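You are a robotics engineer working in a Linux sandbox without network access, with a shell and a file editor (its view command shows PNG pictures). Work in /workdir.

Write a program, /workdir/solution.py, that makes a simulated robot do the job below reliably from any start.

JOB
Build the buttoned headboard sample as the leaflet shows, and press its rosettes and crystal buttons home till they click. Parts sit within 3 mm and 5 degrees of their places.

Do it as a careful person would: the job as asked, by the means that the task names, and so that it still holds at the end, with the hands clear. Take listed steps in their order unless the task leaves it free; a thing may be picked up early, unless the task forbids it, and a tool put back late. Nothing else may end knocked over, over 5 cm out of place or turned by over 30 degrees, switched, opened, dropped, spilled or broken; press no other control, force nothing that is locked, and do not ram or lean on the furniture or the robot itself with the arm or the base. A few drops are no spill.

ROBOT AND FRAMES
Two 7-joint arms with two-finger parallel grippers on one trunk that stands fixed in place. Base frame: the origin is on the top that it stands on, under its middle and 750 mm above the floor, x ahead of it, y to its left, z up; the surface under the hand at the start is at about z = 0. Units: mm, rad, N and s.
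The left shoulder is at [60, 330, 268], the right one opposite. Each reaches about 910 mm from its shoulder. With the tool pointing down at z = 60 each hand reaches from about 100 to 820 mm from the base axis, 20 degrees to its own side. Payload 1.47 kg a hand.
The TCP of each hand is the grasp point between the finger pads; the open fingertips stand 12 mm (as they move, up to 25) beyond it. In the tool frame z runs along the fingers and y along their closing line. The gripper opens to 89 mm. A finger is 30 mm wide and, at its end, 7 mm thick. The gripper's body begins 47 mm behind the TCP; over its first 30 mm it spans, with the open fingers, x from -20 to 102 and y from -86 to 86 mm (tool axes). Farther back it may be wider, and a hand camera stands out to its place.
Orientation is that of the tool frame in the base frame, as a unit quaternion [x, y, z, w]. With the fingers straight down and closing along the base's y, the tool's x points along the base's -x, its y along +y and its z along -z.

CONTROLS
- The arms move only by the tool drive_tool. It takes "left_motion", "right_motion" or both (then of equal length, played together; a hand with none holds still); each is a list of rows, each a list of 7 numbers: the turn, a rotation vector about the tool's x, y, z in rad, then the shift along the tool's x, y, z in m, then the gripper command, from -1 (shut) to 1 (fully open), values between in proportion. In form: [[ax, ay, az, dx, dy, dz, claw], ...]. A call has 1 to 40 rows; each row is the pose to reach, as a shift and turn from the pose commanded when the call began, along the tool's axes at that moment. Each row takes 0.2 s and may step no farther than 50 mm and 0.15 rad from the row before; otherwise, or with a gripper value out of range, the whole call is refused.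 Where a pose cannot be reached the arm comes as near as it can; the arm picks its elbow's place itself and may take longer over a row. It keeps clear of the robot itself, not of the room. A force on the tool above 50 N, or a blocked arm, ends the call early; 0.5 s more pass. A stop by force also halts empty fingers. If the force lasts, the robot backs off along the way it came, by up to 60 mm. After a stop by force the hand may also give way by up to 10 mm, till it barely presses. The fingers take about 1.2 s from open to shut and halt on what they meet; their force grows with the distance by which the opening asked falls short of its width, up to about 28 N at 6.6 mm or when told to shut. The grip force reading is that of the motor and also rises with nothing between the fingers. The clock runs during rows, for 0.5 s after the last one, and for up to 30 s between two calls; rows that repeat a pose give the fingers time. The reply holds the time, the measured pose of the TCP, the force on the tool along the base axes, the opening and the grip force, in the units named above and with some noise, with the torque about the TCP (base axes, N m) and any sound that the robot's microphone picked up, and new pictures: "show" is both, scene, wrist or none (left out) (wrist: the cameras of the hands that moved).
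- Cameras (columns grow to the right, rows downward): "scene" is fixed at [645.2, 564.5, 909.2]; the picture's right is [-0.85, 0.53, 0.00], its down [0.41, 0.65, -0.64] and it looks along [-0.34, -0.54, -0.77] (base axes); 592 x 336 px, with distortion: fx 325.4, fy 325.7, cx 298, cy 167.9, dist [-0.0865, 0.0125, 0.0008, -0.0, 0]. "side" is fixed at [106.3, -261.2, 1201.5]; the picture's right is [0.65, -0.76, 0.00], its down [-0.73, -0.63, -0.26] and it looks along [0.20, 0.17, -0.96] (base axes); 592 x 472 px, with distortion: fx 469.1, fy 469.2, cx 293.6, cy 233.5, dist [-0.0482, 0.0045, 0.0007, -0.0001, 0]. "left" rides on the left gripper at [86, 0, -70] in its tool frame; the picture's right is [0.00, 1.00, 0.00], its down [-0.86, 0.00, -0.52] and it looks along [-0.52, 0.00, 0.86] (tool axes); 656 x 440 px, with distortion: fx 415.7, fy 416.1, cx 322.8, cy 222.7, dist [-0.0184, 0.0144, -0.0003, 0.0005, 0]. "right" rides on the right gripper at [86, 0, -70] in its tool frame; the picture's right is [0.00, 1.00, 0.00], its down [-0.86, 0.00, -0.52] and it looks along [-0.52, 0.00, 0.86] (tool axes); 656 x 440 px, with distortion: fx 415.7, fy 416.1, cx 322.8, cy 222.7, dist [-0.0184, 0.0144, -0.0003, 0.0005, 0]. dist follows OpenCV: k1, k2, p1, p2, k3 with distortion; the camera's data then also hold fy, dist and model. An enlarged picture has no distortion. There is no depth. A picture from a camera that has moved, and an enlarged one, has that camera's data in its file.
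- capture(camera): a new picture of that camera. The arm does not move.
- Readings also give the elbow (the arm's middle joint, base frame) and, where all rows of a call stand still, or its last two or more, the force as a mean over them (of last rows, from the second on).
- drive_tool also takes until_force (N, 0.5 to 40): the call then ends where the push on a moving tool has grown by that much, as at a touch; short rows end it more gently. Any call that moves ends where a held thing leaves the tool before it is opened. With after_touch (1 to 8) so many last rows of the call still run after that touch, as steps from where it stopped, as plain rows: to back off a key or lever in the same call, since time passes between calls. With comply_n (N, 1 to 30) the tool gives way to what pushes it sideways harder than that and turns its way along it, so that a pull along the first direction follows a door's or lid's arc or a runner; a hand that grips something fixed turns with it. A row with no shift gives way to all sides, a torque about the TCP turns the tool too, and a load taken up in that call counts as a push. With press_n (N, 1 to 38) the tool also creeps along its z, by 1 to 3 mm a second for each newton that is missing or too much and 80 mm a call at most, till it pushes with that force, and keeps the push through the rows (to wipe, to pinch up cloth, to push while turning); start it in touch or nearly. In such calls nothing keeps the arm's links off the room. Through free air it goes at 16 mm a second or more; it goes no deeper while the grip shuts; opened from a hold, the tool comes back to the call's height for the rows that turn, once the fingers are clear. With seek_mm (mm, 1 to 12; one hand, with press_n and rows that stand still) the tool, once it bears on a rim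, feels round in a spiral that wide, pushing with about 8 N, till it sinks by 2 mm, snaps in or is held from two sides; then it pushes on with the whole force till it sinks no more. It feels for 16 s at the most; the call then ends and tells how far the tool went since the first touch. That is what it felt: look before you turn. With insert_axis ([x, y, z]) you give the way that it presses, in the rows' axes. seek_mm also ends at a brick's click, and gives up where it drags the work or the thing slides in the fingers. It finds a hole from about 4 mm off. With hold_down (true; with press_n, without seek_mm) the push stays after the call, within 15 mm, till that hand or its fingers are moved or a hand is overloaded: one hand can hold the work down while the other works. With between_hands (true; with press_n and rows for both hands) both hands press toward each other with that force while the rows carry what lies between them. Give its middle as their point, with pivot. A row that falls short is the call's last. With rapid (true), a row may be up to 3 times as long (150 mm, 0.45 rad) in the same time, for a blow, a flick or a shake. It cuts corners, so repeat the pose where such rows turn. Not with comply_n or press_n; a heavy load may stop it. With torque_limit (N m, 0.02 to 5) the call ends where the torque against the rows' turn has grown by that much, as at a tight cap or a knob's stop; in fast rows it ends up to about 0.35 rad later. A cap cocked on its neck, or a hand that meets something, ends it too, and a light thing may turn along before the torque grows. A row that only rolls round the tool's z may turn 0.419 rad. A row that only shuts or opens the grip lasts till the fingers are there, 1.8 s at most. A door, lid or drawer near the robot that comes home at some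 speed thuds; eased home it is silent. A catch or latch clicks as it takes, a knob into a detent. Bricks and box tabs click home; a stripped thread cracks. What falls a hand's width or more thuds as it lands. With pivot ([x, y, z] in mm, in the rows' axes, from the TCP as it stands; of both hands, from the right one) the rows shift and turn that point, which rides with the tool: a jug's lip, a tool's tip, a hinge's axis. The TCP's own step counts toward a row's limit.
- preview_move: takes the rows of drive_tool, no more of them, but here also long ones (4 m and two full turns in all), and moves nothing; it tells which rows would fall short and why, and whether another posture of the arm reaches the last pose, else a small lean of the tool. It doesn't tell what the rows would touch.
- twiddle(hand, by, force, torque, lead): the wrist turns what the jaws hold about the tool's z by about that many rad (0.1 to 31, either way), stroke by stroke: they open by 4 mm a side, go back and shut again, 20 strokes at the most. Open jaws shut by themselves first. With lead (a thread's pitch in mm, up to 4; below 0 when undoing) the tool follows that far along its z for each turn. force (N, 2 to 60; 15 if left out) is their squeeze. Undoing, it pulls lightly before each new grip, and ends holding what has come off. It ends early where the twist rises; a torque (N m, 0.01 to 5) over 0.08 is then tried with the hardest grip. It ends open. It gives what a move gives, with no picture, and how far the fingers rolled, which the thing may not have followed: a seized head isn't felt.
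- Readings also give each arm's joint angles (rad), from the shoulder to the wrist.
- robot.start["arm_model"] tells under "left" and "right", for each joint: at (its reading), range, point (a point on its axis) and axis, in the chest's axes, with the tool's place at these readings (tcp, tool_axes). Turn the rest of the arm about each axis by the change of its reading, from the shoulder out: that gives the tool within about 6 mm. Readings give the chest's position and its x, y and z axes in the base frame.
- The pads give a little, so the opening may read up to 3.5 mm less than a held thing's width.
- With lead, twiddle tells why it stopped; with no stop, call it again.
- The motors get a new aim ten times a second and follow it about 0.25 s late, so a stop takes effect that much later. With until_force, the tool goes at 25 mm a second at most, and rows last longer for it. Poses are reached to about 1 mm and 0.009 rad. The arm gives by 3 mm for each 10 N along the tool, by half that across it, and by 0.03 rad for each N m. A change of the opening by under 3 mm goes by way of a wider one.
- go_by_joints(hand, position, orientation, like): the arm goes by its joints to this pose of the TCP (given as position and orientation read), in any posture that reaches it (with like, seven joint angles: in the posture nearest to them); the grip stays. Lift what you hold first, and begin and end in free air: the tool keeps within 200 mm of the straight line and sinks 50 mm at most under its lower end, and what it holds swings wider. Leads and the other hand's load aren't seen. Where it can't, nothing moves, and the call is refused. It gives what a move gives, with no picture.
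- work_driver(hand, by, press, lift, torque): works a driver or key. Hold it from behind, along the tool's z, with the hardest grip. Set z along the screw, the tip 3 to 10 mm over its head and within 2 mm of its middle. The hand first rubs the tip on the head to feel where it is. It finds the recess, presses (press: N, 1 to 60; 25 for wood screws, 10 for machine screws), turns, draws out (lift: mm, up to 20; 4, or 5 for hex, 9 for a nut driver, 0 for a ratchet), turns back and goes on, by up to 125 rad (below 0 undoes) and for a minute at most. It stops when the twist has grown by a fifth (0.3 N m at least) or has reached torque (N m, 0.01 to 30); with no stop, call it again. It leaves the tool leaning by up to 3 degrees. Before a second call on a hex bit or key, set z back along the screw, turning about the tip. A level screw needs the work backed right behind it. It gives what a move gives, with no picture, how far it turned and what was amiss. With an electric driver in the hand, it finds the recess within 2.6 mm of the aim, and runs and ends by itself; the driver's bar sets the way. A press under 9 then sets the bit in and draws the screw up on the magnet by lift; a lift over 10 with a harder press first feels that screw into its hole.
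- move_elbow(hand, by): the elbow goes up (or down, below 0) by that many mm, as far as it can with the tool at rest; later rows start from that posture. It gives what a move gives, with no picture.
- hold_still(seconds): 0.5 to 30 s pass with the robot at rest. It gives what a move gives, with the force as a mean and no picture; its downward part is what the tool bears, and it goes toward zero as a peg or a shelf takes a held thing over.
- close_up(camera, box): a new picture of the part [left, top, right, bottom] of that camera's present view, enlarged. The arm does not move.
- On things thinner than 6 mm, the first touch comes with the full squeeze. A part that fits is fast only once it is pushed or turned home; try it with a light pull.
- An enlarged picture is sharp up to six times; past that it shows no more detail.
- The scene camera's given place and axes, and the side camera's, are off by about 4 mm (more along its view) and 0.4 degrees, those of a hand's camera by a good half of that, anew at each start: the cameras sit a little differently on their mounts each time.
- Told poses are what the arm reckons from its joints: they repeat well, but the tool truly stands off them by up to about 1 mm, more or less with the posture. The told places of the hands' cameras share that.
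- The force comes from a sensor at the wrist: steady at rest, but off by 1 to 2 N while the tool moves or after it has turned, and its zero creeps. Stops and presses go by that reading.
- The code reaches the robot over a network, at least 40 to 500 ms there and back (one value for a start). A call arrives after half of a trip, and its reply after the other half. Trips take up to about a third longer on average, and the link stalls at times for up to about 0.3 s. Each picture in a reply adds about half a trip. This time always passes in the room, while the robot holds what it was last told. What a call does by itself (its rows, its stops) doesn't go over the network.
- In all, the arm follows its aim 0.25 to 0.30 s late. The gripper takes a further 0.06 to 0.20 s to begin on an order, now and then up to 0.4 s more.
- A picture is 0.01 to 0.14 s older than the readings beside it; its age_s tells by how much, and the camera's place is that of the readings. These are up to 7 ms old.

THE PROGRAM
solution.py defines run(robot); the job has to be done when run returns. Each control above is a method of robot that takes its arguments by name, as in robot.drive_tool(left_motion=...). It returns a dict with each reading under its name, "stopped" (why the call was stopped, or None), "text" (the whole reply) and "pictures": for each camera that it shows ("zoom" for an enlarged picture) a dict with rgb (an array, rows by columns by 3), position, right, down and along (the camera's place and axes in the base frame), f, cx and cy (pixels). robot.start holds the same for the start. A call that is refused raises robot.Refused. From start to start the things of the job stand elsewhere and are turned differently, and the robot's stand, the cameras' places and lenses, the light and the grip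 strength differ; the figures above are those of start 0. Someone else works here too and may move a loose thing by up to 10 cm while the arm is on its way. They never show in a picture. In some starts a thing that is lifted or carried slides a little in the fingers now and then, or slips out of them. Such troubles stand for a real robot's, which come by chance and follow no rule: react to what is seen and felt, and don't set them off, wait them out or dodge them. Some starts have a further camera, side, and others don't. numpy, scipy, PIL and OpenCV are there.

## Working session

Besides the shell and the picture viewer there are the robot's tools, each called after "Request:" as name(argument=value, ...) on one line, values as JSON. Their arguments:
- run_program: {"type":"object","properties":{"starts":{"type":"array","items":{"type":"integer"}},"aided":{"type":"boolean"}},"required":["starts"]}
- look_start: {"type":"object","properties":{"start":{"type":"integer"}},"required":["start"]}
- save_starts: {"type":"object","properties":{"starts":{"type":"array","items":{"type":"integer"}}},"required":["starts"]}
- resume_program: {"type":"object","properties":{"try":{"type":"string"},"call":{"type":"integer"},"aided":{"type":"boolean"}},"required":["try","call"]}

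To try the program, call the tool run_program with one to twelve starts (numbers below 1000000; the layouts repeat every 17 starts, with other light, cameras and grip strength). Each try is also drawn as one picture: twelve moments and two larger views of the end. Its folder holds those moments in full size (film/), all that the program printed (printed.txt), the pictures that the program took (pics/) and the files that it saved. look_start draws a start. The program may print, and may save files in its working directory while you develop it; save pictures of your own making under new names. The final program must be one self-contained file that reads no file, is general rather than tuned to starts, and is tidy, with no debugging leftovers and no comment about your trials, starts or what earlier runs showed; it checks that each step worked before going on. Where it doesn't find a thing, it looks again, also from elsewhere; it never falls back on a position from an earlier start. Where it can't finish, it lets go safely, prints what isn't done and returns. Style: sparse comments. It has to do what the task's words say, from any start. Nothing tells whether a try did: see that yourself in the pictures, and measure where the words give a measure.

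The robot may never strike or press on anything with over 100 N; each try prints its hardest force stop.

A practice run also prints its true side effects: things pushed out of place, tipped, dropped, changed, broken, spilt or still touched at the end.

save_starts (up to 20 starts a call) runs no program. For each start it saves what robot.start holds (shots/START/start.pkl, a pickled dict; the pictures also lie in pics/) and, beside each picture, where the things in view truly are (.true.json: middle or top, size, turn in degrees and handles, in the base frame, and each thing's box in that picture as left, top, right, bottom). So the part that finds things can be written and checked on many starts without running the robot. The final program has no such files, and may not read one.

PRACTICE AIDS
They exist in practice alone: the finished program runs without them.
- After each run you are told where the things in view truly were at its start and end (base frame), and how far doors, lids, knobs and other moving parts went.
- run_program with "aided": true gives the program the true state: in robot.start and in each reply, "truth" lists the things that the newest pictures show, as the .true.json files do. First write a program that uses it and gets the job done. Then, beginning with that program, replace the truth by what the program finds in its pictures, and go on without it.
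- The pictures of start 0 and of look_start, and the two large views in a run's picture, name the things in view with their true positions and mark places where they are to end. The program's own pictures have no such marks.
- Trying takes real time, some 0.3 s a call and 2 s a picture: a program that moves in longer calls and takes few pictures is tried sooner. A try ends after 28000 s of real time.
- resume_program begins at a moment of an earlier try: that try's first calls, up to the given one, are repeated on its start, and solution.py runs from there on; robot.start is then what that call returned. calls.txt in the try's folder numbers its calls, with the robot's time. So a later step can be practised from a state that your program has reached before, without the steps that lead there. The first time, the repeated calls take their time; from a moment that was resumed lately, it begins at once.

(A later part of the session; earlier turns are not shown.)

```bash
cd /workdir; cat dev/src/d_*.py dev/src/e_*.py dev/src/f_*.py
```

```text
# ---------------------------------------------------------------- pictures

class View:
    """A hand camera's picture. `offset` (how the camera truly sits on its mount) is shared with the hand."""

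    def __init__(self, picture, offset, opening):
        self.rgb, self.offset, self.opening = picture['rgb'], offset, opening
        self.told = pose(picture['position'], square_up([picture[k] for k in ('right', 'down', 'along')]))
        self.tool = self.told @ inv(MOUNT)
        self.f = np.array([picture['f'], picture.get('fy', picture['f'])])
        self.centre = np.array([picture['cx'], picture['cy']])
        self.lens = picture.get('dist', np.zeros(5))
        self.layers = {}

    @property
    def T(self):
        return self.told @ self.offset

    def pix(self, X):
        d = apply(inv(self.T), X)
        depth = np.maximum(d[..., 2], 5.0)
        x, y = d[..., 0] / depth, d[..., 1] / depth
        k1, k2, p1, p2, k3 = self.lens
        r = np.minimum(x * x + y * y, 1.5)
        gain = 1 + r * (k1 + r * (k2 + r * k3))
        x1, y1 = np.clip(x, -1.2, 1.2), np.clip(y, -1.2, 1.2)
        bent = np.stack([x * gain + 2 * p1 * x1 * y1 + p2 * (r + 2 * x1 * x1),
                         y * gain + p1 * (r + 2 * y1 * y1) + 2 * p2 * x1 * y1], -1)
        return bent * self.f + self.centre

    def hull(self, X):
        return cv2.convexHull(np.clip(self.pix(X), -20000, 20000).astype(np.float32))[:, 0]

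    @cached_property
    def clear(self):
        """Where the picture shows the room and not the fingers."""
        mask = np.full(self.rgb.shape[:2], 255, np.uint8)
        for block in finger_blocks(self.opening):
            cv2.fillConvexPoly(mask, np.round(self.hull(apply(self.tool, box(*block)))).astype(np.int32), 0)
        return cv2.erode(mask, np.ones((7, 7)), borderValue=0)

    @cached_property
    def tones(self):
        """Per pixel: log brightness, and how much redder and yellower it is than the grey table."""
        r, g, b = np.log(cv2.GaussianBlur(self.rgb.astype(np.float32), (0, 0), 0.7) + 8).transpose(2, 0, 1)
        tint = cv2.GaussianBlur(np.dstack([r - g, g - b]), (0, 0), 1) - np.float32([0.035, 0.08])
        grey = (np.abs(tint) < (0.06, 0.09)).all(2) & (g > 4.2) & (r < 5.5)
        if grey.mean() > 0.05:
            tint -= np.median(tint[grey], axis=0)
        return np.float16((r + g + b) / 3), np.float16(tint)


@lru_cache(10)
def slopes(view):
    """The picture's gradients along its columns and rows, in brightness and two colour differences."""
    fine, level = (cv2.GaussianBlur(view.rgb.astype(np.float32), (0, 0), blur) + 8 for blur in (0.6, 5))
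    mix = np.float32([[1 / 3, 1 / 3, 1 / 3], [2, -2, 0], [0, 2, -2]])
    return [cv2.transform(cv2.Sobel(fine, cv2.CV_32F, dx, 1 - dx) / (8 * level), mix) for dx in (1, 0)]


def sample(image, uv):
    """The image's values at the pixels uv; bytes come as shares of one."""
    uv = np.asarray(uv, np.float32)
    if not len(uv):
        return np.zeros((0, 1) + image.shape[2:])
    values = cv2.remap(image, uv if uv.ndim == 3 else uv[:, None], None, cv2.INTER_LINEAR)
    return values / np.float32(255) if image.dtype == np.uint8 else values


# ---------------------------------------------------------------- fitting outlines to pictures

def within(hull, uv, margin):
    side = np.roll(hull, -1, 0) - hull
    outward = unit(side[:, ::-1] * (1, -1))
    return (uv @ outward.T - (hull * outward).sum(1)).max(1) < margin


def hidden(view, P, other):
    """Which of the points lie behind the other thing."""
    behind = np.zeros(len(P), bool)
    eye, local = apply(inv(other.T), view.T[:3, 3]), apply(inv(other.T), P)
    for solid, (middle, half, _) in zip(other.shape.solids, other.shape.bounds):
        cuts = (np.array([middle - half - 1, middle + half + 1])[:, None] - eye) / (local - eye + 1e-9)
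        enter, leave = cuts.min(0).max(1), cuts.max(0).min(1)
        crossed = (enter < np.minimum(leave, 1)) & (leave > 0)
        if crossed.any():
            solid = apply(other.T, solid)
            behind |= crossed & (P[:, 2] < solid[:, 2].max() - 1) & within(view.hull(solid), view.pix(P), 2)
    return behind


def outline(view, part, others=()):
    """Points on the part's visible silhouette and rims, and the picture's normals there."""
    solids = [apply(part.T, solid) for solid in part.shape.solids]
    points, tangents, eye = [], [], apply(inv(part.T), view.T[:3, 3])
    for solid in solids:
        uv = view.pix(solid).astype(np.float32)
        a = cv2.convexHull(uv, returnPoints=False)[:, 0]
        b = np.roll(a, -1)
        way = np.r_[0, np.cumsum(np.linalg.norm(uv[b] - uv[a], axis=1).clip(1e-3, 900))]
        at = np.interp(np.arange(1, way[-1], np.clip(way[-1] / 160, 2, 7)), way, np.arange(len(way)))
        i = at.astype(int)
        along = solid[b[i]] - solid[a[i]]
        P = solid[a[i]] + (at - i)[:, None] * along
        shown = np.ones(len(P), bool)
        for other, own in zip(solids, part.shape.solids):
            if other is not solid:
                in_front = np.maximum((P - part.T[:3, 3]) @ part.T[:3, 2], eye[2]) < own[:, 2].min() - 9.5
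                shown &= in_front | ~within(view.hull(other), view.pix(P), -0.3)
        points.append(P[shown])
        tangents.append(along[shown])
    if part.T[:3, 2] @ (view.T[:3, 3] - part.middle) > 0:
        for x, y, z, r in part.shape.rims:
            spokes = ring(1, 0, n=24 if r < 8 else 48)
            for solid, own in zip(solids, part.shape.solids):
                if own[:, 2].min() >= z:
                    spokes = spokes[~within(view.hull(solid), view.pix(apply(part.T, (x, y, z) + r * spokes)), 2)]
            points.append(apply(part.T, (x, y, z) + r * spokes))
            tangents.append(spokes @ (part.T[:3, :3] @ rz(PI / 2)).T)
    for P, along, facing in part.shape.creases:
        shown = (unit(eye - P) * facing).sum(1) > 0.15
        points.append(apply(part.T, P[shown]))
        tangents.append(along[shown] @ part.T[:3, :3].T)
    P, along = np.vstack(points + [np.zeros((0, 3))]), np.vstack(tangents + [np.zeros((0, 3))])
    uv = view.pix(P)
    shown = sample(view.clear, uv)[:, 0] > 0.99
    for other in others:
        if other is not part and apart(other.T, part.T) < 60 + (other.shape.size.max() + part.shape.size.max()) / 2:
            shown &= ~hidden(view, P, other)
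    along = view.pix(P + 0.1 * unit(along)) - uv
    return P[shown], unit(along[shown, ::-1] * (1, -1))


def edge_strength(view, at, normals):
    """How strongly the picture changes along the normals, at a table of pixels."""
    gx, gy = (sample(slope, at) for slope in slopes(view))
    across = ((gx * normals[..., :1] + gy * normals[..., 1:]) ** 2).sum(2)
    return across ** 1.5 / ((gx * gx + gy * gy).sum(2) + 1e-9)


def read_edges(views, parts, others, frame, span, reach):
    """For outline points: pixels moved by each freedom of `frame`, and the edge profile across the outline."""
    rates, profiles = [np.zeros((0, len(np.flatnonzero(span))))], [np.zeros((0, len(reach)))]
    for view, part in product(views, parts):
        P, normals = outline(view, part, others)
        if len(P):
            uv = view.pix(P)
            nudges = [frame @ twist(0.01 * step) @ inv(frame) for step in np.diag(span) if step.any()]
            rates.append(np.stack([((view.pix(apply(D, P)) - uv) * normals).sum(1) * 100 for D in nudges], 1))
            profiles.append(edge_strength(view, uv[:, None] + reach[:, None] * normals[:, None], normals[:, None]))
    return np.vstack(rates), np.vstack(profiles)


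def search_edges(rates, profiles):
    """The move, in units of the span, that lays most of the outline on edges."""
    rng, middle = np.random.default_rng(0), profiles.shape[1] // 2
    votes = profiles / (profiles + 0.03)
    best = np.zeros(rates.shape[1])
    spread = np.sqrt((rates ** 2).sum(1).mean())
    for scale in (1.0, 0.4, 0.15):
        field = gaussian_filter1d(votes, max(0.6, 0.09 * scale * spread), axis=1, mode='constant')
        moves = best + scale * rng.uniform(-1, 1, (1200, len(best))) * np.linspace(0, 1, 1200)[:, None] ** 0.15
        at = np.clip(np.rint(rates @ moves.T).astype(int) + middle, 0, 2 * middle)
        best = moves[(np.take_along_axis(field, at, 1).mean(0) - 0.01 * (moves ** 2).mean(1)).argmax()]
    return best


def fit(views, parts, span, others=(), frame=None, search=True):
    """Moves the parts as one onto the pictures' edges, by about `span` (shift and turn in `frame`) at the most.

    Returns the move, the share of the outline that then lies on edges, and the number of outline points in view.
    """
    frame = pose(parts[0].middle) if frame is None else frame
    span, moved, share, count = np.array(span, float), np.zeros(6), 0.0, 0
    near = np.arange(-2.5, 2.6, 0.5)
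    for stage in range(0 if search else 1, 4):
        D = frame @ twist(moved) @ inv(frame)
        shifted = {part: Part(part.kind, D @ part.T) for part in parts}
        rates, profiles = read_edges(views, shifted.values(), [shifted.get(p, p) for p in others], D @ frame, span,
                                     near if stage else np.arange(-48.0, 49))
        count = len(rates)
        if count < 20:
            return np.eye(4), 0.0, count
        if stage == 0:
            step = search_edges(rates[::1 + count // 700], profiles[::1 + count // 700])
        else:
            peak = (profiles * np.exp(-near ** 2 / 18))[:, 1:-1].argmax(1) + 1
            a, b, c = (profiles[np.arange(count), peak + k] for k in (-1, 0, 1))
            gap = near[peak] + 0.25 * np.clip((c - a) / np.maximum(2 * b - a - c, 1e-6), -1, 1)
            trust = b ** 2 / (b ** 2 + 0.02 ** 2) * ((b >= a) & (b >= c))
            step = np.zeros(rates.shape[1])
            for _ in range(6):
                weight = trust / (1 + ((gap - rates @ step) / 0.7) ** 2)
                step = np.linalg.solve(rates.T @ (rates * weight[:, None]) + 4 * np.eye(len(step)),
                                       rates.T @ (weight * gap) - 4 * moved[span > 0] / span[span > 0])
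            share = np.mean(trust / (1 + ((gap - rates @ step) / 1.5) ** 4))
        moved[span > 0] += step * span[span > 0]
    return frame @ twist(moved) @ inv(frame), share, count


def standing(kind, middle, axis, spin=0.0):
    """A round part with its middle here and this axis."""
    lean, toward = np.arccos(np.clip(axis[2], -1, 1)), np.arctan2(axis[1], axis[0])
    return Part(kind, pose(middle, rz(toward) @ ry(lean) @ rz(spin - toward)) @ pose(-Part(kind, np.eye(4)).middle))


def edge_matcher(view, middle, shifts, pitch=0.5):
    """Gives a function that sums the edges along a small part's outline, for each shift of the part from `middle`."""
    centre = view.pix(middle)
    pixels = np.linalg.norm(view.pix(middle + pitch * view.T[:3, 0]) - centre)
    cells = np.rint((view.pix(middle + shifts) - centre) / pixels).astype(int)
    slide, room = np.abs(cells).max(), int(50 / pitch)
    at = centre + np.mgrid[-slide - room:slide + room + 1, -slide - room:slide + room + 1].T * pixels
    field = np.array([edge_strength(view, at, normal[:2]) for normal in ring(1, 0, n=16)[:8]], np.float32)
    field = np.array([cv2.GaussianBlur(layer / (layer + 0.03), (0, 0), 1.1) for layer in field]) * sample(view.clear, at)
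    windows = sliding_window_view(field - field.mean(0), (2 * slide + 1,) * 2, (1, 2))

    def match(part):
        P, normals = outline(view, part)
        turn = np.rint(np.arctan2(*normals.T[::-1]) * 8 / PI).astype(int) % 8
        u, v = np.clip(np.rint((view.pix(P) - centre) / pixels).astype(int) + room, 0, 2 * room).T
        return windows[turn, v, u].sum(0)[tuple((cells + slide).T[::-1])], len(P)
    return match


def seek(views, kind, middle, axes, shifts):
    """Matches a round part to the pictures with each of the axes; gives the scored poses, the best first."""
    matchers, matches = [edge_matcher(view, middle, shifts) for view in views], []
    for axis in axes:
        for spin in np.arange(4 if kind == 'crystal' and axis[2] > -0.2 else 1) * PI / 24:
            sums, counts = zip(*(match(standing(kind, middle, axis, spin)) for match in matchers))
            scores = sum(sums) / np.sqrt(len(views) * 200 * max(sum(counts), 1))
            matches.append(standing(kind, middle + shifts[scores.argmax()], axis, spin))
            matches[-1].score = scores.max()
    return sorted(matches, key=lambda match: -match.score)


def axes_near(axis, angle, step):
    axes = directions(int(4 * PI / step ** 2))
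    return axes[axes @ axis > np.cos(angle)]


def any_round_pose(views, guess, others):
    """How a round part near the guess lies, whichever way that is."""
    kind, shifts = 'crystal' if guess.kind == 'button' else guess.kind, lattice([(-22, 22)] * 3, 1.3)
    for twin in (other for other in others if other.kind == guess.kind):
        shifts = shifts[np.linalg.norm(guess.middle + shifts - twin.middle, axis=1) > 18]
    matches, fits = seek(views, kind, guess.middle, directions(300), shifts), []
    for _ in range(3):
        axis = matches[0].T[:3, 2]
        part = seek(views, kind, matches[0].middle, axes_near(axis, 0.25, 0.08), lattice([(-7, 7)] * 3, 0.6))[0]
        D, share, _ = fit(views, [part], (1.5, 1.5, 1.5, 0.08, 0.08, 0.05), others, pose(part.middle, part.T[:3, :3]), False)
        fits.append(Part(guess.kind, D @ part.T, share * np.sqrt(part.score / (0.16 if kind == 'crystal' else 0.3))))
        matches = [match for match in matches if match.T[:3, 2] @ axis < 0.9]
        trace('   round', fits[-1].middle, 'lean %.0f match %.3f share %.2f' % (np.degrees(part.lean), part.score, share))  #dbg
    return max(fits, key=lambda part: part.score)


def follow_button(view, button, axes, shifts, others=()):
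    """The button as one picture shows it, with one of the axes and shifts; scored by its facets' match."""
    seen = seek([view], 'crystal', button.middle, axes, shifts)[0]
    rays = pose(seen.middle, least_turn((0, 0, 1), unit(view.T[:3, 3] - seen.middle)))
    D, share, count = fit([view], [seen], (0.5, 0.5, 0, 0.05, 0.05, 0.05), others, rays, False)
    seen = Part('button', D @ seen.T, seen.score)
    trace('   follow', seen.middle - button.middle, 'turn %.3f match %.3f share %.2f n %d' % (np.arccos(min(1, seen.T[:3, 2] @ button.T[:3, 2])), seen.score, share, count))  #dbg
    turn = least_turn(button.T[:3, 2], seen.T[:3, 2]) if button.T[:3, 2] @ seen.T[:3, 2] < np.cos(0.05) else np.eye(3)
    return Part('button', button.moved(seen.middle, turn).T, seen.score)


# ---------------------------------------------------------------- finding things

CELL = 3.0
WALNUT, BEECH = ((0.075, -0.005), (0.36, 0.26)), ((0.14, 0.17), (0.36, 0.45))
TINTS = {'teal pad': ((-0.3, -0.05), (-0.75, -0.1)), 'pink pad': ((0.17, -0.08), (0.5, -0.12)), 'stile': WALNUT, 'rail': WALNUT,
         'rosette': BEECH, 'holder': BEECH, 'board': ((0.08, 0.2), (0.24, 0.42))}


def ramp(x, low, high):
    return np.clip((x - low) / (high - low), 0, 1)


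def likeness(view, kind):
    """Per pixel, how much it looks like that kind: by its tint (from glared to deep), or for a crystal by its facets."""
    if kind not in view.layers:
        light, tint = map(np.float32, view.tones)
        colour = np.linalg.norm(tint, axis=2)
        if kind == 'button':
            facets = np.sqrt(np.abs(cv2.cornerMinEigenVal(light, 9)))
            layer = ramp(facets, 0.012, 0.045) * ramp(cv2.blur(colour, (5, 5)), 0.3, 0.15)
        else:
            pale, deep = np.float32(TINTS[kind])
            depth = np.clip((tint - pale) @ (deep - pale) / ((deep - pale) ** 2).sum(), 0, 1)
            off = np.linalg.norm(tint - pale - depth[..., None] * (deep - pale), axis=2)
            layer = ramp(off / (0.03 + 0.25 * colour), 1.3, 0.8)
        if kind == 'rosette':
            hue = cv2.blur(np.arctan2(tint[..., 0], tint[..., 1]), (3, 3))
            layer *= ramp(hue, 0.51, 0.6) * ramp(hue, 0.94, 0.8)
        view.layers[kind] = np.uint8(255 * layer)
    return view.layers[kind]


def unexplained(view, known):
    """Where the picture shows neither the fingers nor a thing already found."""
    mask = view.clear.copy()
    for part in known:
        for solid in part.shape.solids:
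            solid = apply(part.T, solid)
            if apply(inv(view.T), solid)[:, 2].max() > 50:
                cv2.fillConvexPoly(mask, np.round(view.hull(solid)).astype(np.int32), 0)
    return mask


def plan_view(views, masks, kind, grid, heights):
    """How well the pictures agree that something of this kind fills the column between the heights, cell by cell."""
    total, weight = np.zeros(grid.shape[:2]), np.full(grid.shape[:2], 0.02)
    for view, mask in zip(views, masks):
        away = np.linalg.norm(grid - view.T[:3, 3], axis=2)
        at = [view.pix(grid + (0, 0, z)) for z in heights]
        w = np.min([sample(mask, uv) for uv in at], 0) * (away < 700) * (300 / np.maximum(away, 200)) ** 2
        total += w * np.min([sample(likeness(view, kind), uv) for uv in at], 0)
        weight += w
    return np.float32(total / weight)


def template(kind, yaw):
    """Weights that favour the part's footprint and penalise the band around it."""
    length, width = SHAPES[kind].size[:2]
    n = int(np.hypot(length, width) / 2 / CELL) + 6
    x, y = np.mgrid[-n:n + 1, -n:n + 1] * CELL
    if kind in ROUND:
        r = np.hypot(x, y) - length / 2
        zones = (r < -4, (r > 5) & (r < 13))
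    else:
        u, v = np.abs(x * np.cos(yaw) + y * np.sin(yaw)) - length / 2, np.abs(y * np.cos(yaw) - x * np.sin(yaw)) - width / 2
        zones = ((u < -2) & (v < -2), (u < 0) * v * (v > 0) * (v < 13), (v < 0) * u * (u > 0) * (u < 17))
    return np.float32(zones[0] / zones[0].sum() - sum(zone / zone.sum() for zone in zones[1:]) * 0.7 / (len(zones) - 1))


def peaks(score, least, most):
    tops = np.argwhere((score >= cv2.dilate(score, np.ones((9, 9)))) & (score > least))
    return sorted(map(tuple, tops), key=lambda at: -score[at])[:most]


def best_views(views, masks, part, most=3):
    """The pictures that show most of the part, from near and from above, each with its mask."""
    points = apply(part.T, face(part.kind))
    rays = [view.T[:3, 3] - part.middle for view in views]
    worth = [max(0, sample(mask, view.pix(points)).mean() - 0.4) ** 2 * ray[2] / (ray @ ray)
             for view, mask, ray in zip(views, masks, rays)]
    return [(views[i], masks[i]) for i in np.argsort(worth)[::-1][:most] if worth[i] > max(worth) / 5 > 0]


@lru_cache(None)
def face(kind):
    length, width, height = SHAPES[kind].size
    if kind in ROUND:
        return turned((3, height - 3), (8, height - 4))
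    return box(np.linspace(-0.48, 0.48, 25) * length, np.linspace(-0.3, 0.3, 4) * width, (0.6 * height,))


def resemblance(view, mask, part, least=0.6):
    """How far the part's face looks as it should, and stops where it should."""
    def alike(points, least):
        uv = view.pix(apply(part.T, points))
        shown = sample(mask, uv)
        return (shown * sample(likeness(view, part.kind), uv)).sum() / max(shown.sum(), least * len(uv))

    length, _, height = part.shape.size
    ends = [box(end * (length / 2 + np.arange(22, 41, 6)), (-8, 0, 8), (height / 2,)) for end in (-1, 1)]
    return alike(face(part.kind), least) ** 2 * (1 - 0.5 * max(alike(end, 1) for end in ends) * (part.kind not in ROUND))


def confirm(views, masks, guess, known):
    """Fits a guess to each good picture in turn; gives the best fit, scored by the best two."""
    span = (7, 7, 0, 0, 0, 0 if guess.kind in ROUND else 0.05)
    fits = []
    for view, mask in best_views(views, masks, guess):
        D, share, _ = fit([view], [guess], span, known)
        part = Part(guess.kind, D @ guess.T)
        part.score = share * resemblance(view, mask, part)
        fits.append(part)
    if not fits:
        return Part(guess.kind, guess.T)
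    best = max(fits, key=lambda part: part.score - 0.08 * fits.index(part))
    scores = sorted(part.score for part in fits)[-2:]
    return Part(guess.kind, best.T, guess.score * (np.mean(scores) + scores[-1]) / 2 * (0.85 if len(fits) == 1 else 1))


def guesses(views, masks, kind, low, high, floors, most):
    """Places between the corners where the pictures' colours suggest this kind, standing at one of the heights."""
    x, y = np.mgrid[low[0]:high[0]:CELL, low[1]:high[1]:CELL]
    grid, top = np.dstack([x, y, 0 * x]), SHAPES[kind].size[2]
    score, best = np.zeros(x.shape, np.float32), np.zeros(x.shape + (2,))
    for z in floors:
        seen = plan_view(views, masks, kind, grid, (z + 45,) if kind == 'button' else (z + 0.2 * top, z + 0.9 * top))
        for yaw in np.radians(np.arange(-90, 90, 180 if kind in ROUND else 3)):
            match = cv2.filter2D(seen, -1, template(kind, yaw), borderType=cv2.BORDER_CONSTANT) * (0.95 if z else 1)
            best[match > score], score = (z, yaw), np.maximum(match, score)
    return [Part(kind, flat(x[at], y[at], *best[at]), score[at]) for at in peaks(score, 0.15, most)]


def find(views, wanted, known, low, high):
    """The wanted things (kinds, with repeats) that stand on the table between the corners, apart from those known."""
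    hiding = [part for part in known if 'button' not in wanted or part.kind == 'button' or part.shape.size[2] > 50]
    masks = [unexplained(view, hiding) for view in views]
    rough = [guess for kind in set(wanted) for guess in guesses(views, masks, kind, low, high, (0,), 2 * len(wanted) + 6)]
    found, wanted = [], list(wanted)
    rated = [(confirm(views, masks, guess, known), guess, 0) for guess in rough if guess.score > 0.3]
    while rated:
        rated.sort(key=lambda entry: entry[0].score)
        part, guess, rated_at = rated.pop()
        if part.score < 0.1 or part.kind not in wanted:
            continue
        if rated_at < len(found):
            rated.append((confirm(views, masks, guess, known + found), guess, len(found)))
        else:
            found.append(part)
            masks = [mask & unexplained(view, [part]) for view, mask in zip(views, masks)]
    return found


def lookalikes(kind, things):
    """The things that could be taken for this kind, or that are tall enough to hide it."""
    return [thing for thing in things if thing.shape.size[2] > 50 or TINTS.get(thing.kind, thing.kind) == TINTS.get(kind, kind)]


def suspects(views, kind, known, low, high):
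    """Where a part that has fallen may lie, on the table or on other things."""
    masks = [unexplained(view, lookalikes(kind, known)) for view in views]
    return guesses(views, masks, kind, low, high, (-30, -15, 0, 12) if kind == 'button' else (0, 18, 36), 12)


def match_colour(views, part, others, span, frame):
    """Moves a bar or pad, by up to `span` in `frame`, till it covers most of its own colour."""
    fields = [np.float32((likeness(view, part.kind) / 255 - 0.45) * (unexplained(view, lookalikes(part.kind, others)) > 0))[::2, ::2]
              for view in views]

    def moved(x):
        return frame @ twist(x * span) @ inv(frame) @ part.T

    def loss(x):
        points, total = apply(moved(x), part.shape.points), 0.0
        for view, field in zip(views, fields):
            mask = cv2.fillConvexPoly(np.zeros(field.shape, np.uint8), np.int32(view.hull(points) * 8), 1, shift=4)
            total -= field[mask > 0].sum()
        return total

    best = differential_evolution(loss, [(-1, 1)] * 6, popsize=7, maxiter=60, tol=0.002, x0=np.zeros(6), seed=0, polish=False)
    return Part(part.kind, moved(best.x))


def any_long_pose(views, guess, others):
    """How a bar or pad near the guess lies, on whichever side that is."""
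    fits = []
    for side in (0, PI / 2):
        start = guess.moved(guess.middle, Rotation.from_rotvec(side * guess.T[:3, 0]).as_matrix())
        rough = match_colour(views, start, others, (50, 25, 30, 0.8, 0.4, 0.25), pose(guess.middle, guess.T[:3, :3]))
        along = rough.T[:3, 0]
        level = -wrap(4 * np.arctan2(*rough.T[2, 1:3])) / 4
        for roll, flip in product((level, 0, -0.25, 0.25), (0, PI)):
            start = rough.moved(rough.middle, Rotation.from_rotvec((roll + flip) * along).as_matrix())
            D, share, _ = fit(views, [start], (5, 4, 4, 0.15, 0.03, 0.02), others, pose(rough.middle, rough.T[:3, :3]))
            fits.append(Part(guess.kind, D @ start.T, share))
    part = max(fits, key=lambda part: part.score)
    trace('   long', [round(max([float(p.score) for p in fits if p.upper_side % 4 == k], default=0), 2) for k in range(4)], [round(float(resemblance(view, view.clear, part, 0.3)), 2) for view in views])  #dbg
    part.score *= np.median([resemblance(view, view.clear, part, 0.3) for view in views]) ** 0.5
    return part


def in_fingers(view, load):
    """How the load lies between the fingers, after it may have slid down or swung; None if it can't be made out."""
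    held, across = Part(load.kind, view.tool @ load.T), view.tool[:3, 1]
    frame = pose(held.middle, square_up([np.cross(across, (0, 0, 1)), across, (0, 0, 1)]))
    if held.kind == 'button':
        axes = Rotation.from_rotvec(np.outer(np.arange(-0.8, 0.81, 0.04), across)).apply(held.T[:3, 2])
        seen = follow_button(view, held, axes, lattice(((0, 0), (-1, 1), (-9, 2)), 0.5) @ frame[:3, :3].T)
        return inv(view.tool) @ seen.T if seen.score > 0.1 else None

    def fitted(part):
        span = (0, 1, 5, 0, 0.1, 0) if part.kind in ROUND else (5 * (part.kind not in BARS), 1.5, 5, 0.02, 0.1, 0.015)
        D, share, _ = fit([view], [part], span, frame=frame)
        return Part(part.kind, D @ part.T, share)

    seen = fitted(held)
    trace('   fingers %.2f' % seen.score)  #dbg
    if seen.score < (0.55 if held.kind in ROUND else 0.75):
        pivot = pose(apply(view.tool, (0, 0, fingertip(view.opening) - 7)), frame[:3, :3])
        swings = product(np.arange(-0.6, 0.61, 0.15), (0, -6))
        others = [fitted(Part(held.kind, pivot @ twist([0, 0, slide, 0, swing, 0]) @ inv(pivot) @ held.T)) for swing, slide in swings]
        trace('   swung', [round(float(part.score), 2) for part in others])  #dbg
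        seen = max([seen] + others, key=lambda part: part.score + 0.1 * (part is seen))
    return inv(view.tool) @ seen.T if seen.score > 0.4 else None


def find_leaflet(views, board):
    """The leaflet leans on its stand behind the board."""
    fits = []
    for x, y in product((145, 170), (-45, 0, 45)):
        leaflet = Part('leaflet', pose(board.T[:3, 3] + (x, y, 0), ry(PI / 6)))
        facing = [view for view in views if apply(inv(view.T), leaflet.T[:3, 3])[2] > 100]
        D, share, _ = fit(facing, [leaflet], (14, 25, 0, 0, 0, 0.09), frame=pose(leaflet.T[:3, 3]))
        fits.append(Part('leaflet', D @ leaflet.T, share))
    best = max(fits, key=lambda leaflet: leaflet.score)
    return best if best.score > 0.4 else Part('leaflet', pose(board.T[:3, 3] + (145, 0, 0), ry(PI / 6)))


def unblocked(camera, spots):
    """Which spots none of the robot's columns hides from the camera."""
    rays, shown = spots[:, :2] - camera[:2, 3], np.ones(len(spots), bool)
    for column in ROBOT[:3]:
        to = column.T[:2, 3] - camera[:2, 3]
        nearest = np.clip(rays @ to / (rays ** 2).sum(1), 0, 1)[:, None] * rays
        shown &= np.linalg.norm(nearest - to, axis=1) > np.minimum(68, np.linalg.norm(rays - to, axis=1) - 1)
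    return shown


def in_sight(camera, spots):
    """Which spots a hand's camera would see well from this pose, past its shut fingers."""
    d = apply(inv(camera), spots)
    u, v = np.abs(d[:, 0]) / np.maximum(d[:, 2], 1), d[:, 1] / np.maximum(d[:, 2], 1)
    return (u < 0.7) & (np.abs(v) < 0.46) & ((u > 0.2) | (v < 0.06)) & (np.linalg.norm(d, axis=1) < 580) & unblocked(camera, spots)
```

```bash
cd /workdir; cat dev/src/g_*.py dev/src/h_*.py dev/src/i_*.py
```

```text
# ---------------------------------------------------------------- arms

UPPER_ARM, FOREARM, WRIST = np.array([52.5, 0, 293.0]), np.array([-77.5, 0, 342.5]), np.array([-76.0, 0, 246.8])
FLANGE = np.diag([-1.0, -1.0, 1.0])


class Arm:
    """Kinematics of one arm, and the choice among the postures that reach a pose."""

    def __init__(self, model, chest):
        self.shoulder = np.array(model['point'][0]) + np.round(chest)
        self.low, self.high = np.array(model['range']).T
        up = np.sign(model['axis'][0][2])
        self.sign = np.array([up, 1, up, 1, up, 1, up])

    def joints_at(self, q):
        """Elbow, wrist and the tool's axes and place for joint angles q."""
        q = (q * self.sign).T
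        upper = rz(q[0]) @ ry(q[1]) @ rz(q[2])
        fore = upper @ ry(q[3])
        hand = fore @ rz(q[4]) @ ry(q[5])
        elbow = self.shoulder + upper @ UPPER_ARM
        wrist = elbow + fore @ FOREARM
        return elbow, wrist, hand @ rz(q[6]) @ FLANGE, wrist + hand @ WRIST

    def postures(self, T):
        q7 = np.radians(np.arange(-171, 172, 3.0))
        hand = T[:3, :3] @ FLANGE @ rz(-q7)
        wrist = T[:3, 3] - self.shoulder - hand @ WRIST
        a, b = np.linalg.norm(UPPER_ARM), np.linalg.norm(FOREARM)
        bend = ((wrist ** 2).sum(1) - a * a - b * b) / (2 * a * b)
        q4 = np.arccos(np.clip(bend, -1, 1)) + np.arctan2(*UPPER_ARM[::2]) - np.arctan2(*FOREARM[::2])
        in_fore = ry(-q4) @ UPPER_ARM + FOREARM
        in_hand = np.einsum('nji,nj->ni', hand, wrist)
        ok = np.tile((np.abs(bend) < 0.985) & (np.abs(in_hand[:, 1]) < np.abs(in_fore[:, 0])), 2)
        if not ok.any():
            return np.zeros((0, 7))
        q5 = np.arcsin(np.clip(-in_hand[:, 1] / in_fore[:, 0], -1, 1))
        q5 = np.r_[q5, wrap(PI - q5)][ok]
        q4, q7, hand, in_fore, in_hand = (np.concatenate([v, v])[ok] for v in (q4, q7, hand, in_fore, in_hand))
        q6 = wrap(np.arctan2(np.cos(q5) * in_fore[:, 0], in_fore[:, 2]) - np.arctan2(in_hand[:, 0], in_hand[:, 2]))
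        upper = hand @ ry(-q6) @ rz(-q5) @ ry(-q4)
        k = np.where(upper[:, 2, 0] < 0, 1.0, -1.0)
        q1, q3 = np.arctan2(k * upper[:, 1, 2], k * upper[:, 0, 2]), np.arctan2(k * upper[:, 2, 1], -k * upper[:, 2, 0])
        q = np.stack([q1, k * np.arccos(np.clip(upper[:, 2, 2], -1, 1)), q3, q4, q5, q6, q7], 1) * self.sign
        return q[((q > self.low + 0.05) & (q < self.high - 0.05)).all(1)]

    def strain(self, q):
        elbow, wrist, _, _ = self.joints_at(q)
        e, w = (elbow - self.shoulder).T, (wrist - self.shoulder).T
        sideways = (e[0] * w[1] - e[1] * w[0]) / np.maximum(np.hypot(w[0], w[1]), 1)
        near_end = np.maximum(0, 0.35 - np.minimum(q - self.low, self.high - q))
        return ((sideways / 130) ** 2 + 15 * (near_end ** 2).sum(1) + 0.15 * q[:, 2] ** 2 + 0.8 * (np.abs(q[:, 4]) > 1.5)
                + 20 * np.maximum(0, 0.95 - q[:, 3]) ** 2 + 20 * np.maximum(0, 0.3 - np.abs(q[:, 5])) ** 2
                + np.maximum(0, 100 - e[2]) / 20 + 3 * np.maximum(0, -0.8 - q[:, 1]))

    def best_posture(self, T, then=None, like=None):
        """The easiest posture at T and its strain; from it the tool can go straight to `then`, and the wrist lies as in `like`."""
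        first = self.postures(T) if np.linalg.norm(T[:3, 3] - self.shoulder) < 900 else np.zeros((0, 7))
        if like is not None:
            first = first[(np.abs(first[:, 4] - like[4]) < 1.4) & (first[:, 5] * like[5] > 0)]
        last = self.postures(then) if then is not None and len(first) else first
        if not len(last):
            return None, np.inf
        steps = np.linalg.norm(first[:, None] - last[None], axis=2)
        strain = (self.strain(first) + self.strain(last)[steps.argmin(1)]) / 2 + 8 * np.maximum(0, steps.min(1) - 0.9)
        return first[strain.argmin()], strain.min()


# ---------------------------------------------------------------- choosing grasps

TRAVEL_HEIGHT, STEEPEST = 160.0, 1.2
BITES = {'stile': (15, 8.5), 'rail': (15, 8.5), 'rosette': (14, 9), 'pink pad': (15,), 'teal pad': (15,), 'button': (5.5,)}
# Where a fallen part can be held (height along its axis, width), and the leans that it can be laid down with (lean, cost).
HOLDS = {'button': ((BUTTON_HEAD, 30), (10, 6)), 'rosette': ((7, 28),)}
RESTS = {'button': ((0, 0.5), (1.24, 0), (1.4, 0.3), (1.57, 3), (2.57, 9)),
         'rosette': ((0, 0), (0.4, 0.3), (1.35, 5.5), (1.55, 5), (PI, 14))}
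# How high the fingers must stay at a seat, and how far over it a part begins to go in.
SURFACE = {'stile': BOARD_TOP, 'rail': BOARD_TOP, 'rosette': FRAME_TOP, 'pink pad': FRAME_TOP, 'teal pad': PAD_TOP - 2,
           'button': PAD_TOP}
ENTRY = {'stile': 29, 'rail': 20, 'rosette': 11, 'pink pad': 18, 'teal pad': 23, 'button': 33}


@dataclass
class Plan:
    """How a hand takes a part; `grip` is the part's pose in the tool's axes."""
    hand: object
    part: Part
    grip: np.ndarray
    width: int
    opening: float
    posture: np.ndarray
    cost: float


def clear_of_robot(T):
    """The pose, moved up and away from the nearest of the robot's columns till the hand has room to swing."""
    column = min(ROBOT[:3], key=lambda part: apart(part.T, T)).T
    for _ in range(8):
        if apart(column, T) > 300 or COLUMNS.hand_gap(T, 44) > 16:
            break
        T = pose((*10 * (T - column)[:2, 3] / apart(column, T), 6)) @ T
    return T


def way_out(T):
    """From a grasp: up, back along the fingers, and on to the height of travel."""
    lifted = raised(T, 30)
    backed = lifted @ pose((0, 0, -50))
    return [T, lifted, backed, clear_of_robot(raised(backed, max(0, TRAVEL_HEIGHT - backed[2, 3])))]


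def slant(T):
    return np.arccos(np.clip(-T[2, 2], -1, 1))


def lowest_finger(T, *openings):
    return min(apply(T, finger_points(round(opening)))[:, 2].min() for opening in openings)


def plain_grips(part):
    """Ways to hold a part from its top, as (awkwardness, the tool's pose in the part's axes, width)."""
    _, width, height = np.round(part.shape.size)
    across = np.arctan2(part.T[2, 1], part.T[2, 0])
    spins = across + np.arange(24) * PI / 12 if part.kind in ROUND else (0, PI)
    shifts = (0,) if part.kind == 'rosette' else (0, -7, 7) if part.kind == 'button' else (0, -15, 15, -30, 30, -45, 45)
    tilts = (0, -0.15, 0.15, -0.3, 0.3, -0.45, 0.45) + (-0.6, 0.6) * (part.kind == 'button')
    for spin, tilt, shift, bite in product(spins, tilts, shifts, BITES[part.kind]):
        R = downward(spin, tilt)
        if part.kind == 'button':
            tip = np.array([0, 0, BUTTON_HEAD]) + R @ (shift, 0, bite + abs(tilt) * 2)
        else:
            tip = np.array([shift, 0, height - bite + FINGER_HALF * abs(np.sin(tilt))])
        tool = pose(tip - fingertip(width) * R[:, 2], R)
        if slant(part.T @ tool) < 1.0 and lowest_finger(part.T @ tool, width) > 1.5:
            awkward = 4 * abs(tilt) + 1.5 * slant(part.T @ tool) + abs(shift) / (12 if part.kind == 'button' else 30)
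            yield awkward + (BITES[part.kind][0] - bite) / 6, tool, width


def fallen_grips(part):
    """The same for a round part on its side or its head."""
    across, floor = np.arctan2(part.T[2, 1], part.T[2, 0]), min(part.lowest, 1) if part.lowest < 5 else part.lowest - 3
    for spin, tilt, (height, width) in product(across + np.arange(24) * PI / 12, np.arange(-21, 21) * 0.15, HOLDS[part.kind]):
        R, on_stem = downward(spin, tilt), width < 10
        T = part.T @ pose(R=R)
        if slant(T) > STEEPEST or abs(T[2, 1]) > 0.55 or on_stem and abs(tilt) < 1.2:
            continue
        bite = 6 + 6 * np.cos(tilt) ** 3 if on_stem else 5.5
        for shift in (0, -3, 3, -6, 6, -9, 9):
            tool = pose((0, 0, height) + R @ (shift, 0, bite - fingertip(width)), R)
            if lowest_finger(part.T @ tool, width, width + 16) > max(floor, 0) + 1.5:
                yield 1.7 * slant(T) ** 2 + 2 * abs(T[2, 1]) + abs(shift) / 9 + 0.5 * on_stem, tool, width
                break


def centred(kind, grip):
    """The grip once the closing fingers have squared the part up between them."""
    middle = Part(kind, grip).middle
    face = grip[1, :3] * ((1, 1, 0) if kind in ROUND else (0, 1, 0))
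    turn = Rotation.from_rotvec(np.cross(grip[:3, :3] @ face / np.linalg.norm(face), (0, 1, 0))).as_matrix()
    return pose(middle * (1, 0, 1), turn) @ pose(-middle) @ grip


def cramped(gap):
    return np.inf if gap < 1.2 else 3 * max(0.0, 1 - gap / 9) ** 2


def pick_room(obstacles, part, grip, width):
    """The cost of the lack of room for this grasp, and the opening to come in with."""
    way = way_out(part.T @ inv(grip))
    options = [(cramped(obstacles.hand_gap(way[0], width + more)) + cost, width + more) for more, cost in ((16, 0), (11, 0.3), (6, 1))]
    cost, opening = min(options)
    if np.isfinite(cost):
        steps = [raised(way[0], 15), way[1], way[2], way[3]]
        cost = max(cost, cramped(min(obstacles.hand_gap(T, opening) for T in steps)))
        cost += cramped(8 + min(obstacles.gap(apply(T @ grip, part.shape.cloud)) for T in steps[1:]))
    return cost, opening


def put_choice(arm, like, obstacles, grip, width, goals, limit=np.inf):
    """The cheapest of the goals (cost, pose) for a part held like this: (cost, pose, posture)."""
    best = (np.inf, None, None)
    for cost, goal in sorted(goals, key=lambda goal: goal[0]):
        if cost < min(best[0] - 0.3, limit):
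            way = way_out(goal @ inv(grip))
            posture, strain = arm.best_posture(way[-1], way[0], like)
            if strain < 6 and cost + strain < best[0]:
                cost += strain + cramped(min(obstacles.hand_gap(T, width + 10) for T in way))
                best = min(best, (cost, goal, posture), key=lambda option: option[0])
    return best


def best_plan(hands, part, pick_obstacles, put_obstacles, goals, barred):
    """The cheapest way to bring the part to one of the poses that goals(grip, width) offers, or None."""
    best, fallen = None, part.kind in ROUND and part.lean > 0.6
    for awkward, tool, width in sorted((fallen_grips if fallen else plain_grips)(part), key=lambda way: way[0]):
        T, grip = part.T @ tool, inv(tool)
        offered = goals(grip, width) if awkward < (best.cost if best else 24) else []
        for hand in hands if offered else ():
            limit = best.cost - 0.1 if best else 24
            failed = [np.linalg.norm(turn_between(T, U)) for other, U in barred if other is hand and apart(T, U) < 25]
            if min(failed, default=PI) < 0.35:
                continue
            posture, strain = hand.arm.best_posture(way_out(T)[-1], T)
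            cost = awkward + strain + 0.3 * hand.parked + hand.effort(part.middle) / 2 + 1.2 * len(failed)
            if strain > 6 or cost + min(goal[0] for goal in offered) > limit:
                continue
            room, opening = pick_room(pick_obstacles, part, grip, width)
            cost += room + put_choice(hand.arm, posture, put_obstacles, grip, width, offered, limit - cost - room)[0]
            if cost < limit:
                best = Plan(hand, part, grip, width, opening, posture, cost)
    return best


def best_sweep(hands, part, obstacles):
    """A straight push with shut fingertips that brings a hemmed-in round part into the open: (hand, start, way, posture)."""
    cloud, options = apply(raised(part.T, 2), part.shape.cloud), []
    ground = np.array([*part.middle[:2], part.lowest + 5])
    for heading, length in product(np.arange(180) * PI / 90, range(40, 201, 20)):
        way = length * rz(heading)[:, 0]
        hemmed = obstacles.distances(turned((28, 0), (42, 0)) + ground + way, slice(None)).min(0) < 1
        options.append((10 * hemmed.mean() + length / 100 + max(0, unit(way) @ part.T[:3, 2]), heading, way))
    for _, heading, way in sorted(options, key=lambda option: option[0]):
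        steps, behind = np.linspace(0, 1, 15)[:, None] * way, ((cloud - ground) @ unit(way)).min() - 18
        if any(obstacles.gap(cloud + step) < min(obstacles.gap(cloud), 0) - 1.5 for step in steps):
            continue
        for aside, turn in product((0, -3, 3, -6, 6), (-PI / 2, PI / 2)):
            start = pose(ground + rz(heading) @ (behind, aside, fingertip(0)), downward(heading + turn))
            if all(obstacles.hand_gap(T, 0) > 2 for T in [pose(step) @ start for step in steps] + way_out(start)):
                for hand in sorted(hands, key=lambda hand: hand.effort(ground)):
                    posture, strain = hand.arm.best_posture(way_out(start)[3], pose(way) @ start)
                    if strain < 3:
                        return hand, start, way, posture


def release_height(kind, T, width):
    """How high over its seat a part is let go, if the tool is at T with the part home."""
    return max(SURFACE[kind] + 1 - lowest_finger(T, width), 2.5 if kind in ROUND else -1)


def seat_goals(board, seat):
    """A seat's poses that look alike; those are cheap in which the camera hangs over the board's inside."""
    poses = [board.T @ seat.T @ flat(0, 0, 0, spin) for spin in (np.arange(12) * PI / 6 if seat.kind in ROUND else (0, PI))]
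    inward = board.T[:2, 3] - poses[0][:2, 3]

    def goals(grip, width):
        release = release_height(seat.kind, poses[0] @ inv(grip), width)
        if slant(inv(grip)) > 0.8 or release > ENTRY[seat.kind] - 3:
            return []
        if seat.kind not in ROUND:
            return [(0.0, T) for T in poses]
        return [(0.7 * abs(0.3 + (T @ inv(grip))[:2, 0] @ inward / 160) + 1.2 * max(0, release - 8), T) for T in poses]
    return goals


def rest_goals(hands, obstacles, kind, spots):
    """Poses on free spots of the table in which a part can be laid down, to be taken anew."""
    length, width, _ = SHAPES[kind].size
    ground, places = slab(length + 40, width + 60, 5, 30), {}
    for lean, cost in RESTS.get(kind, ((0, 0),)):
        options = []
        for (x, y), yaw in product(spots, np.arange(12) * PI / 6):
            again = pose((x, y, 30), downward(yaw, -min(lean, 1.05) * (lean > 0.6)))
            room = min(obstacles.gap(apply(flat(x, y, 0, yaw), lattice(zip(ground.min(0), ground.max(0)), 20))),
                       obstacles.hand_gap(raised(again, 10), 44))
            if room > 3:
                strains = sorted(min(hand.arm.best_posture(way_out(again)[-1], again)[1], 6) for hand in hands)
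                options.append((cost + cramped(room / 2) + strains[0] + 0.15 * strains[1], flat(x, y, 0, yaw)))
        places[lean] = sorted(options, key=lambda option: option[0])[:30]

    def goals(grip, held):
        offered = []
        for lean, side in product(places, (-1, 1)):
            lying = Part(kind, pose(R=ry(lean) @ rz(side * PI / 2 - np.arctan2(grip[1, 1], grip[1, 0]))))
            lying = lying.moved((0, 0, lying.middle[2] - lying.lowest))
            drop = max(0, 1.5 - lowest_finger(lying.T @ inv(grip), held))
            T = raised(lying.T, drop) @ inv(grip)
            if drop < 11 and slant(T) < STEEPEST and apply(T, body_points(44))[:, 2].min() > 10:
                offered += [(cost + 0.15 * drop + 1.5 * slant(T) ** 2, place @ T @ grip) for cost, place in places[lean]]
        return offered
    return goals


# ---------------------------------------------------------------- moving a hand

class Setback(Exception):
    """A step went otherwise than it should; `lost` is a part that has to be looked for, where it last was."""

    def __init__(self, text, lost=None):
        super().__init__(text)
        self.lost = lost


class Hand:
    """One arm and its gripper; `load` is the part that it holds, in the tool's axes, and `width` how thick it is there."""

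    def __init__(self, robot, name, sounds):
        self.robot, self.name, self.sounds = robot, name, sounds
        self.arm = Arm(robot.start['arm_model'][name], robot.start['chest position'])
        self.side = np.sign(self.arm.shoulder[1])
        self.offset = np.eye(4)
        self.claw, self.load, self.width, self.parked = 1.0, None, 0, False
        self.read(robot.start)

    def read(self, reply):
        def get(key):
            return np.array(reply[f'{self.name}_{key}'], float)

        self.T = pose(get('position'), Rotation.from_quat(get('orientation')).as_matrix())
        self.joints, self.force, self.opening = get('joint angles'), get('ft_force'), float(get('opening'))
        self.stopped = reply.get('stopped')
        self.torque = get('ft_torque') * 1000  #dbg
        self.sounds += [sound for sound in ('pop', 'snap') if sound in str(reply.get('heard', ''))]
        if self.load and self.opening < max(self.width - 6, 0.3 * self.width):
            lost, self.load = self.held, None
            raise Setback(f'the {lost.kind} slipped out', lost)

    @property
    def held(self):
        return Part(self.load.kind, self.T @ self.load.T)

    @property
    def points(self):
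        """Points all over the hand and its load, in the tool's axes."""
        load = [apply(self.load.T, self.load.shape.cloud)] if self.load else []
        return np.vstack([finger_points(round(self.opening))[::5], body_points(round(self.opening))] + load)

    def rows(self, poses, step):
        rows, last = [], self.T
        for T in poses:
            shift, turn = T[:3, 3] - last[:3, 3], turn_between(last, T)
            count = int(max(np.linalg.norm(shift) / step, np.linalg.norm(turn) / 0.1)) + 1
            for share in np.arange(1, count + 1) / count:
                row = inv(self.T) @ pose(last[:3, 3] + share * shift, last[:3, :3] @ Rotation.from_rotvec(share * turn).as_matrix())
                rows.append([*Rotation.from_matrix(row[:3, :3]).as_rotvec().tolist(), *(row[:3, 3] / 1000).tolist(), self.claw])
            last = T
        return rows

    def move(self, *poses, step=30.0, **options):
        """Goes straight from pose to pose; tells whether it was stopped."""
        rows = self.rows(poses, step)
        self.parked = False
        self.read(self.robot.drive_tool(**{f'{self.name}_motion': rows[:40]}, **options))
        if len(rows) > 40 and not self.stopped:
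            return self.move(poses[-1], step=step, **options)
        return bool(self.stopped)

    def reaches(self, *poses):
        reply = self.robot.preview_move(**{f'{self.name}_motion': self.rows(poses, 30)[:40]})
        'every row is in reach' in reply['text'] or trace('preview', reply['text'][:300])  #dbg
        return 'every row is in reach' in reply['text']

    def settle(self, T, within=0.5):
        for _ in range(4):
            if apart(self.T, T) < within and np.linalg.norm(turn_between(self.T, T)) < 0.008 * within:
                return
            self.move(pose(self.T[:3, 3] + 0.8 * (T[:3, 3] - self.T[:3, 3]), T[:3, :3]))

    def open_to(self, opening):
        claw = float(np.clip(2 * opening / FULL_OPENING - 1, -1, 1))
        if claw != self.claw:
            self.claw = claw
            self.move(self.T)

    def release(self):
        self.load = None
        self.open_to(self.width + 10)
        self.move(raised(self.T, 20), step=5)
        self.move(raised(self.T, 60))

    def lay_down(self):
        """Goes straight down till the load rests on what is there, and lets go."""
        drop = min(self.held.lowest + 1.5, lowest_finger(self.T, self.width) - 1.5)
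        self.move(raised(self.T, -drop), step=max(2, drop / 35), until_force=4)
        self.release()

    def look(self):
        picture = self.robot.capture(camera=self.name)['pictures'][self.name]
        return View(picture, self.offset, self.opening)

    def free_way(self, obstacles, start, end):
        """Whether the hand and its load stay clear while the joints turn evenly from one posture to the other."""
        count = int(np.abs(end - start).max() / 0.1) + 3
        _, _, axes, places = self.arm.joints_at(np.linspace(start, end, count))
        if places[:, 2].min() < min(places[0, 2], places[-1, 2]) - 40:
            return False
        for things, margin in ((obstacles, 25), (COLUMNS, 15)):
            gaps = [things.gap(apply(pose(p, R), self.points)) for p, R in zip(places, axes)]
            if min(gaps) < min(gaps[0] - 3, gaps[-1] - 3, margin):
                return False
        return True

    def swing(self, T, posture):
        try:
            reply = self.robot.go_by_joints(hand=self.name, position=T[:3, 3].tolist(), like=posture.tolist(),
                                            orientation=Rotation.from_matrix(T[:3, :3]).as_quat().tolist())
        except self.robot.Refused as refusal:
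            self.refusals = getattr(self, 'refusals', 0) + 1; self.refusals < 30 and trace('refused', self.T[:3, 3], self.joints, T[:3, 3], posture)  #dbg
            return False
        self.parked = False
        self.read(reply)
        return not self.stopped

    def travel(self, obstacles, T, posture):
        """Goes to T by the joints, over a stop on the way if need be; tells whether it got there."""
        if self.free_way(obstacles, self.joints, posture) and self.swing(T, posture):
            return True
        middle = (self.joints + posture) / 2
        _, _, axes, place = (value[0] for value in self.arm.joints_at(middle[None]))
        halfway = [pose((*place[:2] + (ahead, 0), height), axes) for ahead, height in product((0, 90), (240, 320))]
        stops = [(U, self.arm.best_posture(U, like=posture)[0]) for U in halfway] + [stop[1:] for stop in self.lookouts]
        stops = [(U, q) for U, q in stops if q is not None and (not self.load or q[5] * self.joints[5] > 0)]
        for U, between in sorted(stops, key=lambda stop: np.abs(stop[1] - middle).sum())[:40]:
            if min(things.gap(apply(U, self.points)) for things in (obstacles, COLUMNS)) < 30:
                continue
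            if self.free_way(obstacles, self.joints, between) and self.free_way(obstacles, between, posture):
                trace('via', U[:3, 3])  #dbg
                if self.swing(U, between):
                    return self.swing(T, posture)
        return False

    def lower(self, floor):
        """Lowers the load till the tool is at this height, giving way to chamfers; stops where it lands on a flat."""
        self.read(self.robot.hold_still(seconds=0.5))
        rest = self.force
        while self.T[2, 3] > floor + 0.7 and self.move(raised(self.T, floor - self.T[2, 3]), step=1.2, until_force=4):
            touch, push = self.T[2, 3], np.zeros(3)
            for _ in range(12):
                give = 0.6 * push[:2] / max(1, np.linalg.norm(push[:2]) / 1.4)
                self.move(*[flat(*give, -0.9) @ self.T] * 3)
                push = self.force - rest
                trace('      step %.1f' % (self.T[2, 3] - floor), self.T[:2, 3], push)  #dbg
                if push[2] > 5.5 or self.T[2, 3] < floor + 0.7:
                    return
                if self.T[2, 3] < touch - 2 and push[2] < 1.5:
                    break
            else:
                return

    def bed(self, floor, outward):
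        """Pushes a bar home that is on its dowels, bearing outward on them so that the laps clear each other."""
        for out, along in ((2, 0), (1.5, 1.2), (1, -2.4), (1.5, 1.2), (-3, 0)):
            lifted = raised(self.T, 2.5)
            aside = pose(out * outward + along * np.cross(outward, (0, 0, 1))) @ lifted
            self.move(lifted, aside, raised(aside, floor - aside[2, 3]), step=1, until_force=12)
            trace('   bed %.1f' % (self.T[2, 3] - floor), self.T[:2, 3] - lifted[:2, 3], self.force, self.stopped)  #dbg
            if self.T[2, 3] < floor + 2.5:
                return True
        return False

    def effort(self, p):
        """How hard a place is to work at: far from this arm's shoulder, or near the other's."""
        own, other = (np.linalg.norm(p[:2] - self.arm.shoulder[:2] * (1, side)) for side in (1, -1))
        return (max(0, own - 580) / 90) ** 2 + (max(0, 290 - other) / 60) ** 2

    def station(self, bearing, distance, turn, height=300.0):
        """A pose given from the shoulder, with angles counted away from the other arm."""
        bearing, turn = self.side * np.radians([bearing, turn])
        return pose((*self.arm.shoulder[:2] + distance * np.array([np.cos(bearing), np.sin(bearing)]), height), downward(bearing + turn))

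    @cached_property
    def lookouts(self):
        """Easy places high over the table, as (strain, pose, posture)."""
        poses = [self.station(*place) for place in product(range(-75, 106, 15), (300, 380, 460), range(30, 360, 30))]
        stops = [(*self.arm.best_posture(T), T) for T in poses if T[0, 3] < 520]
        return [(strain, T, posture) for posture, strain, T in stops if strain < 1]
```

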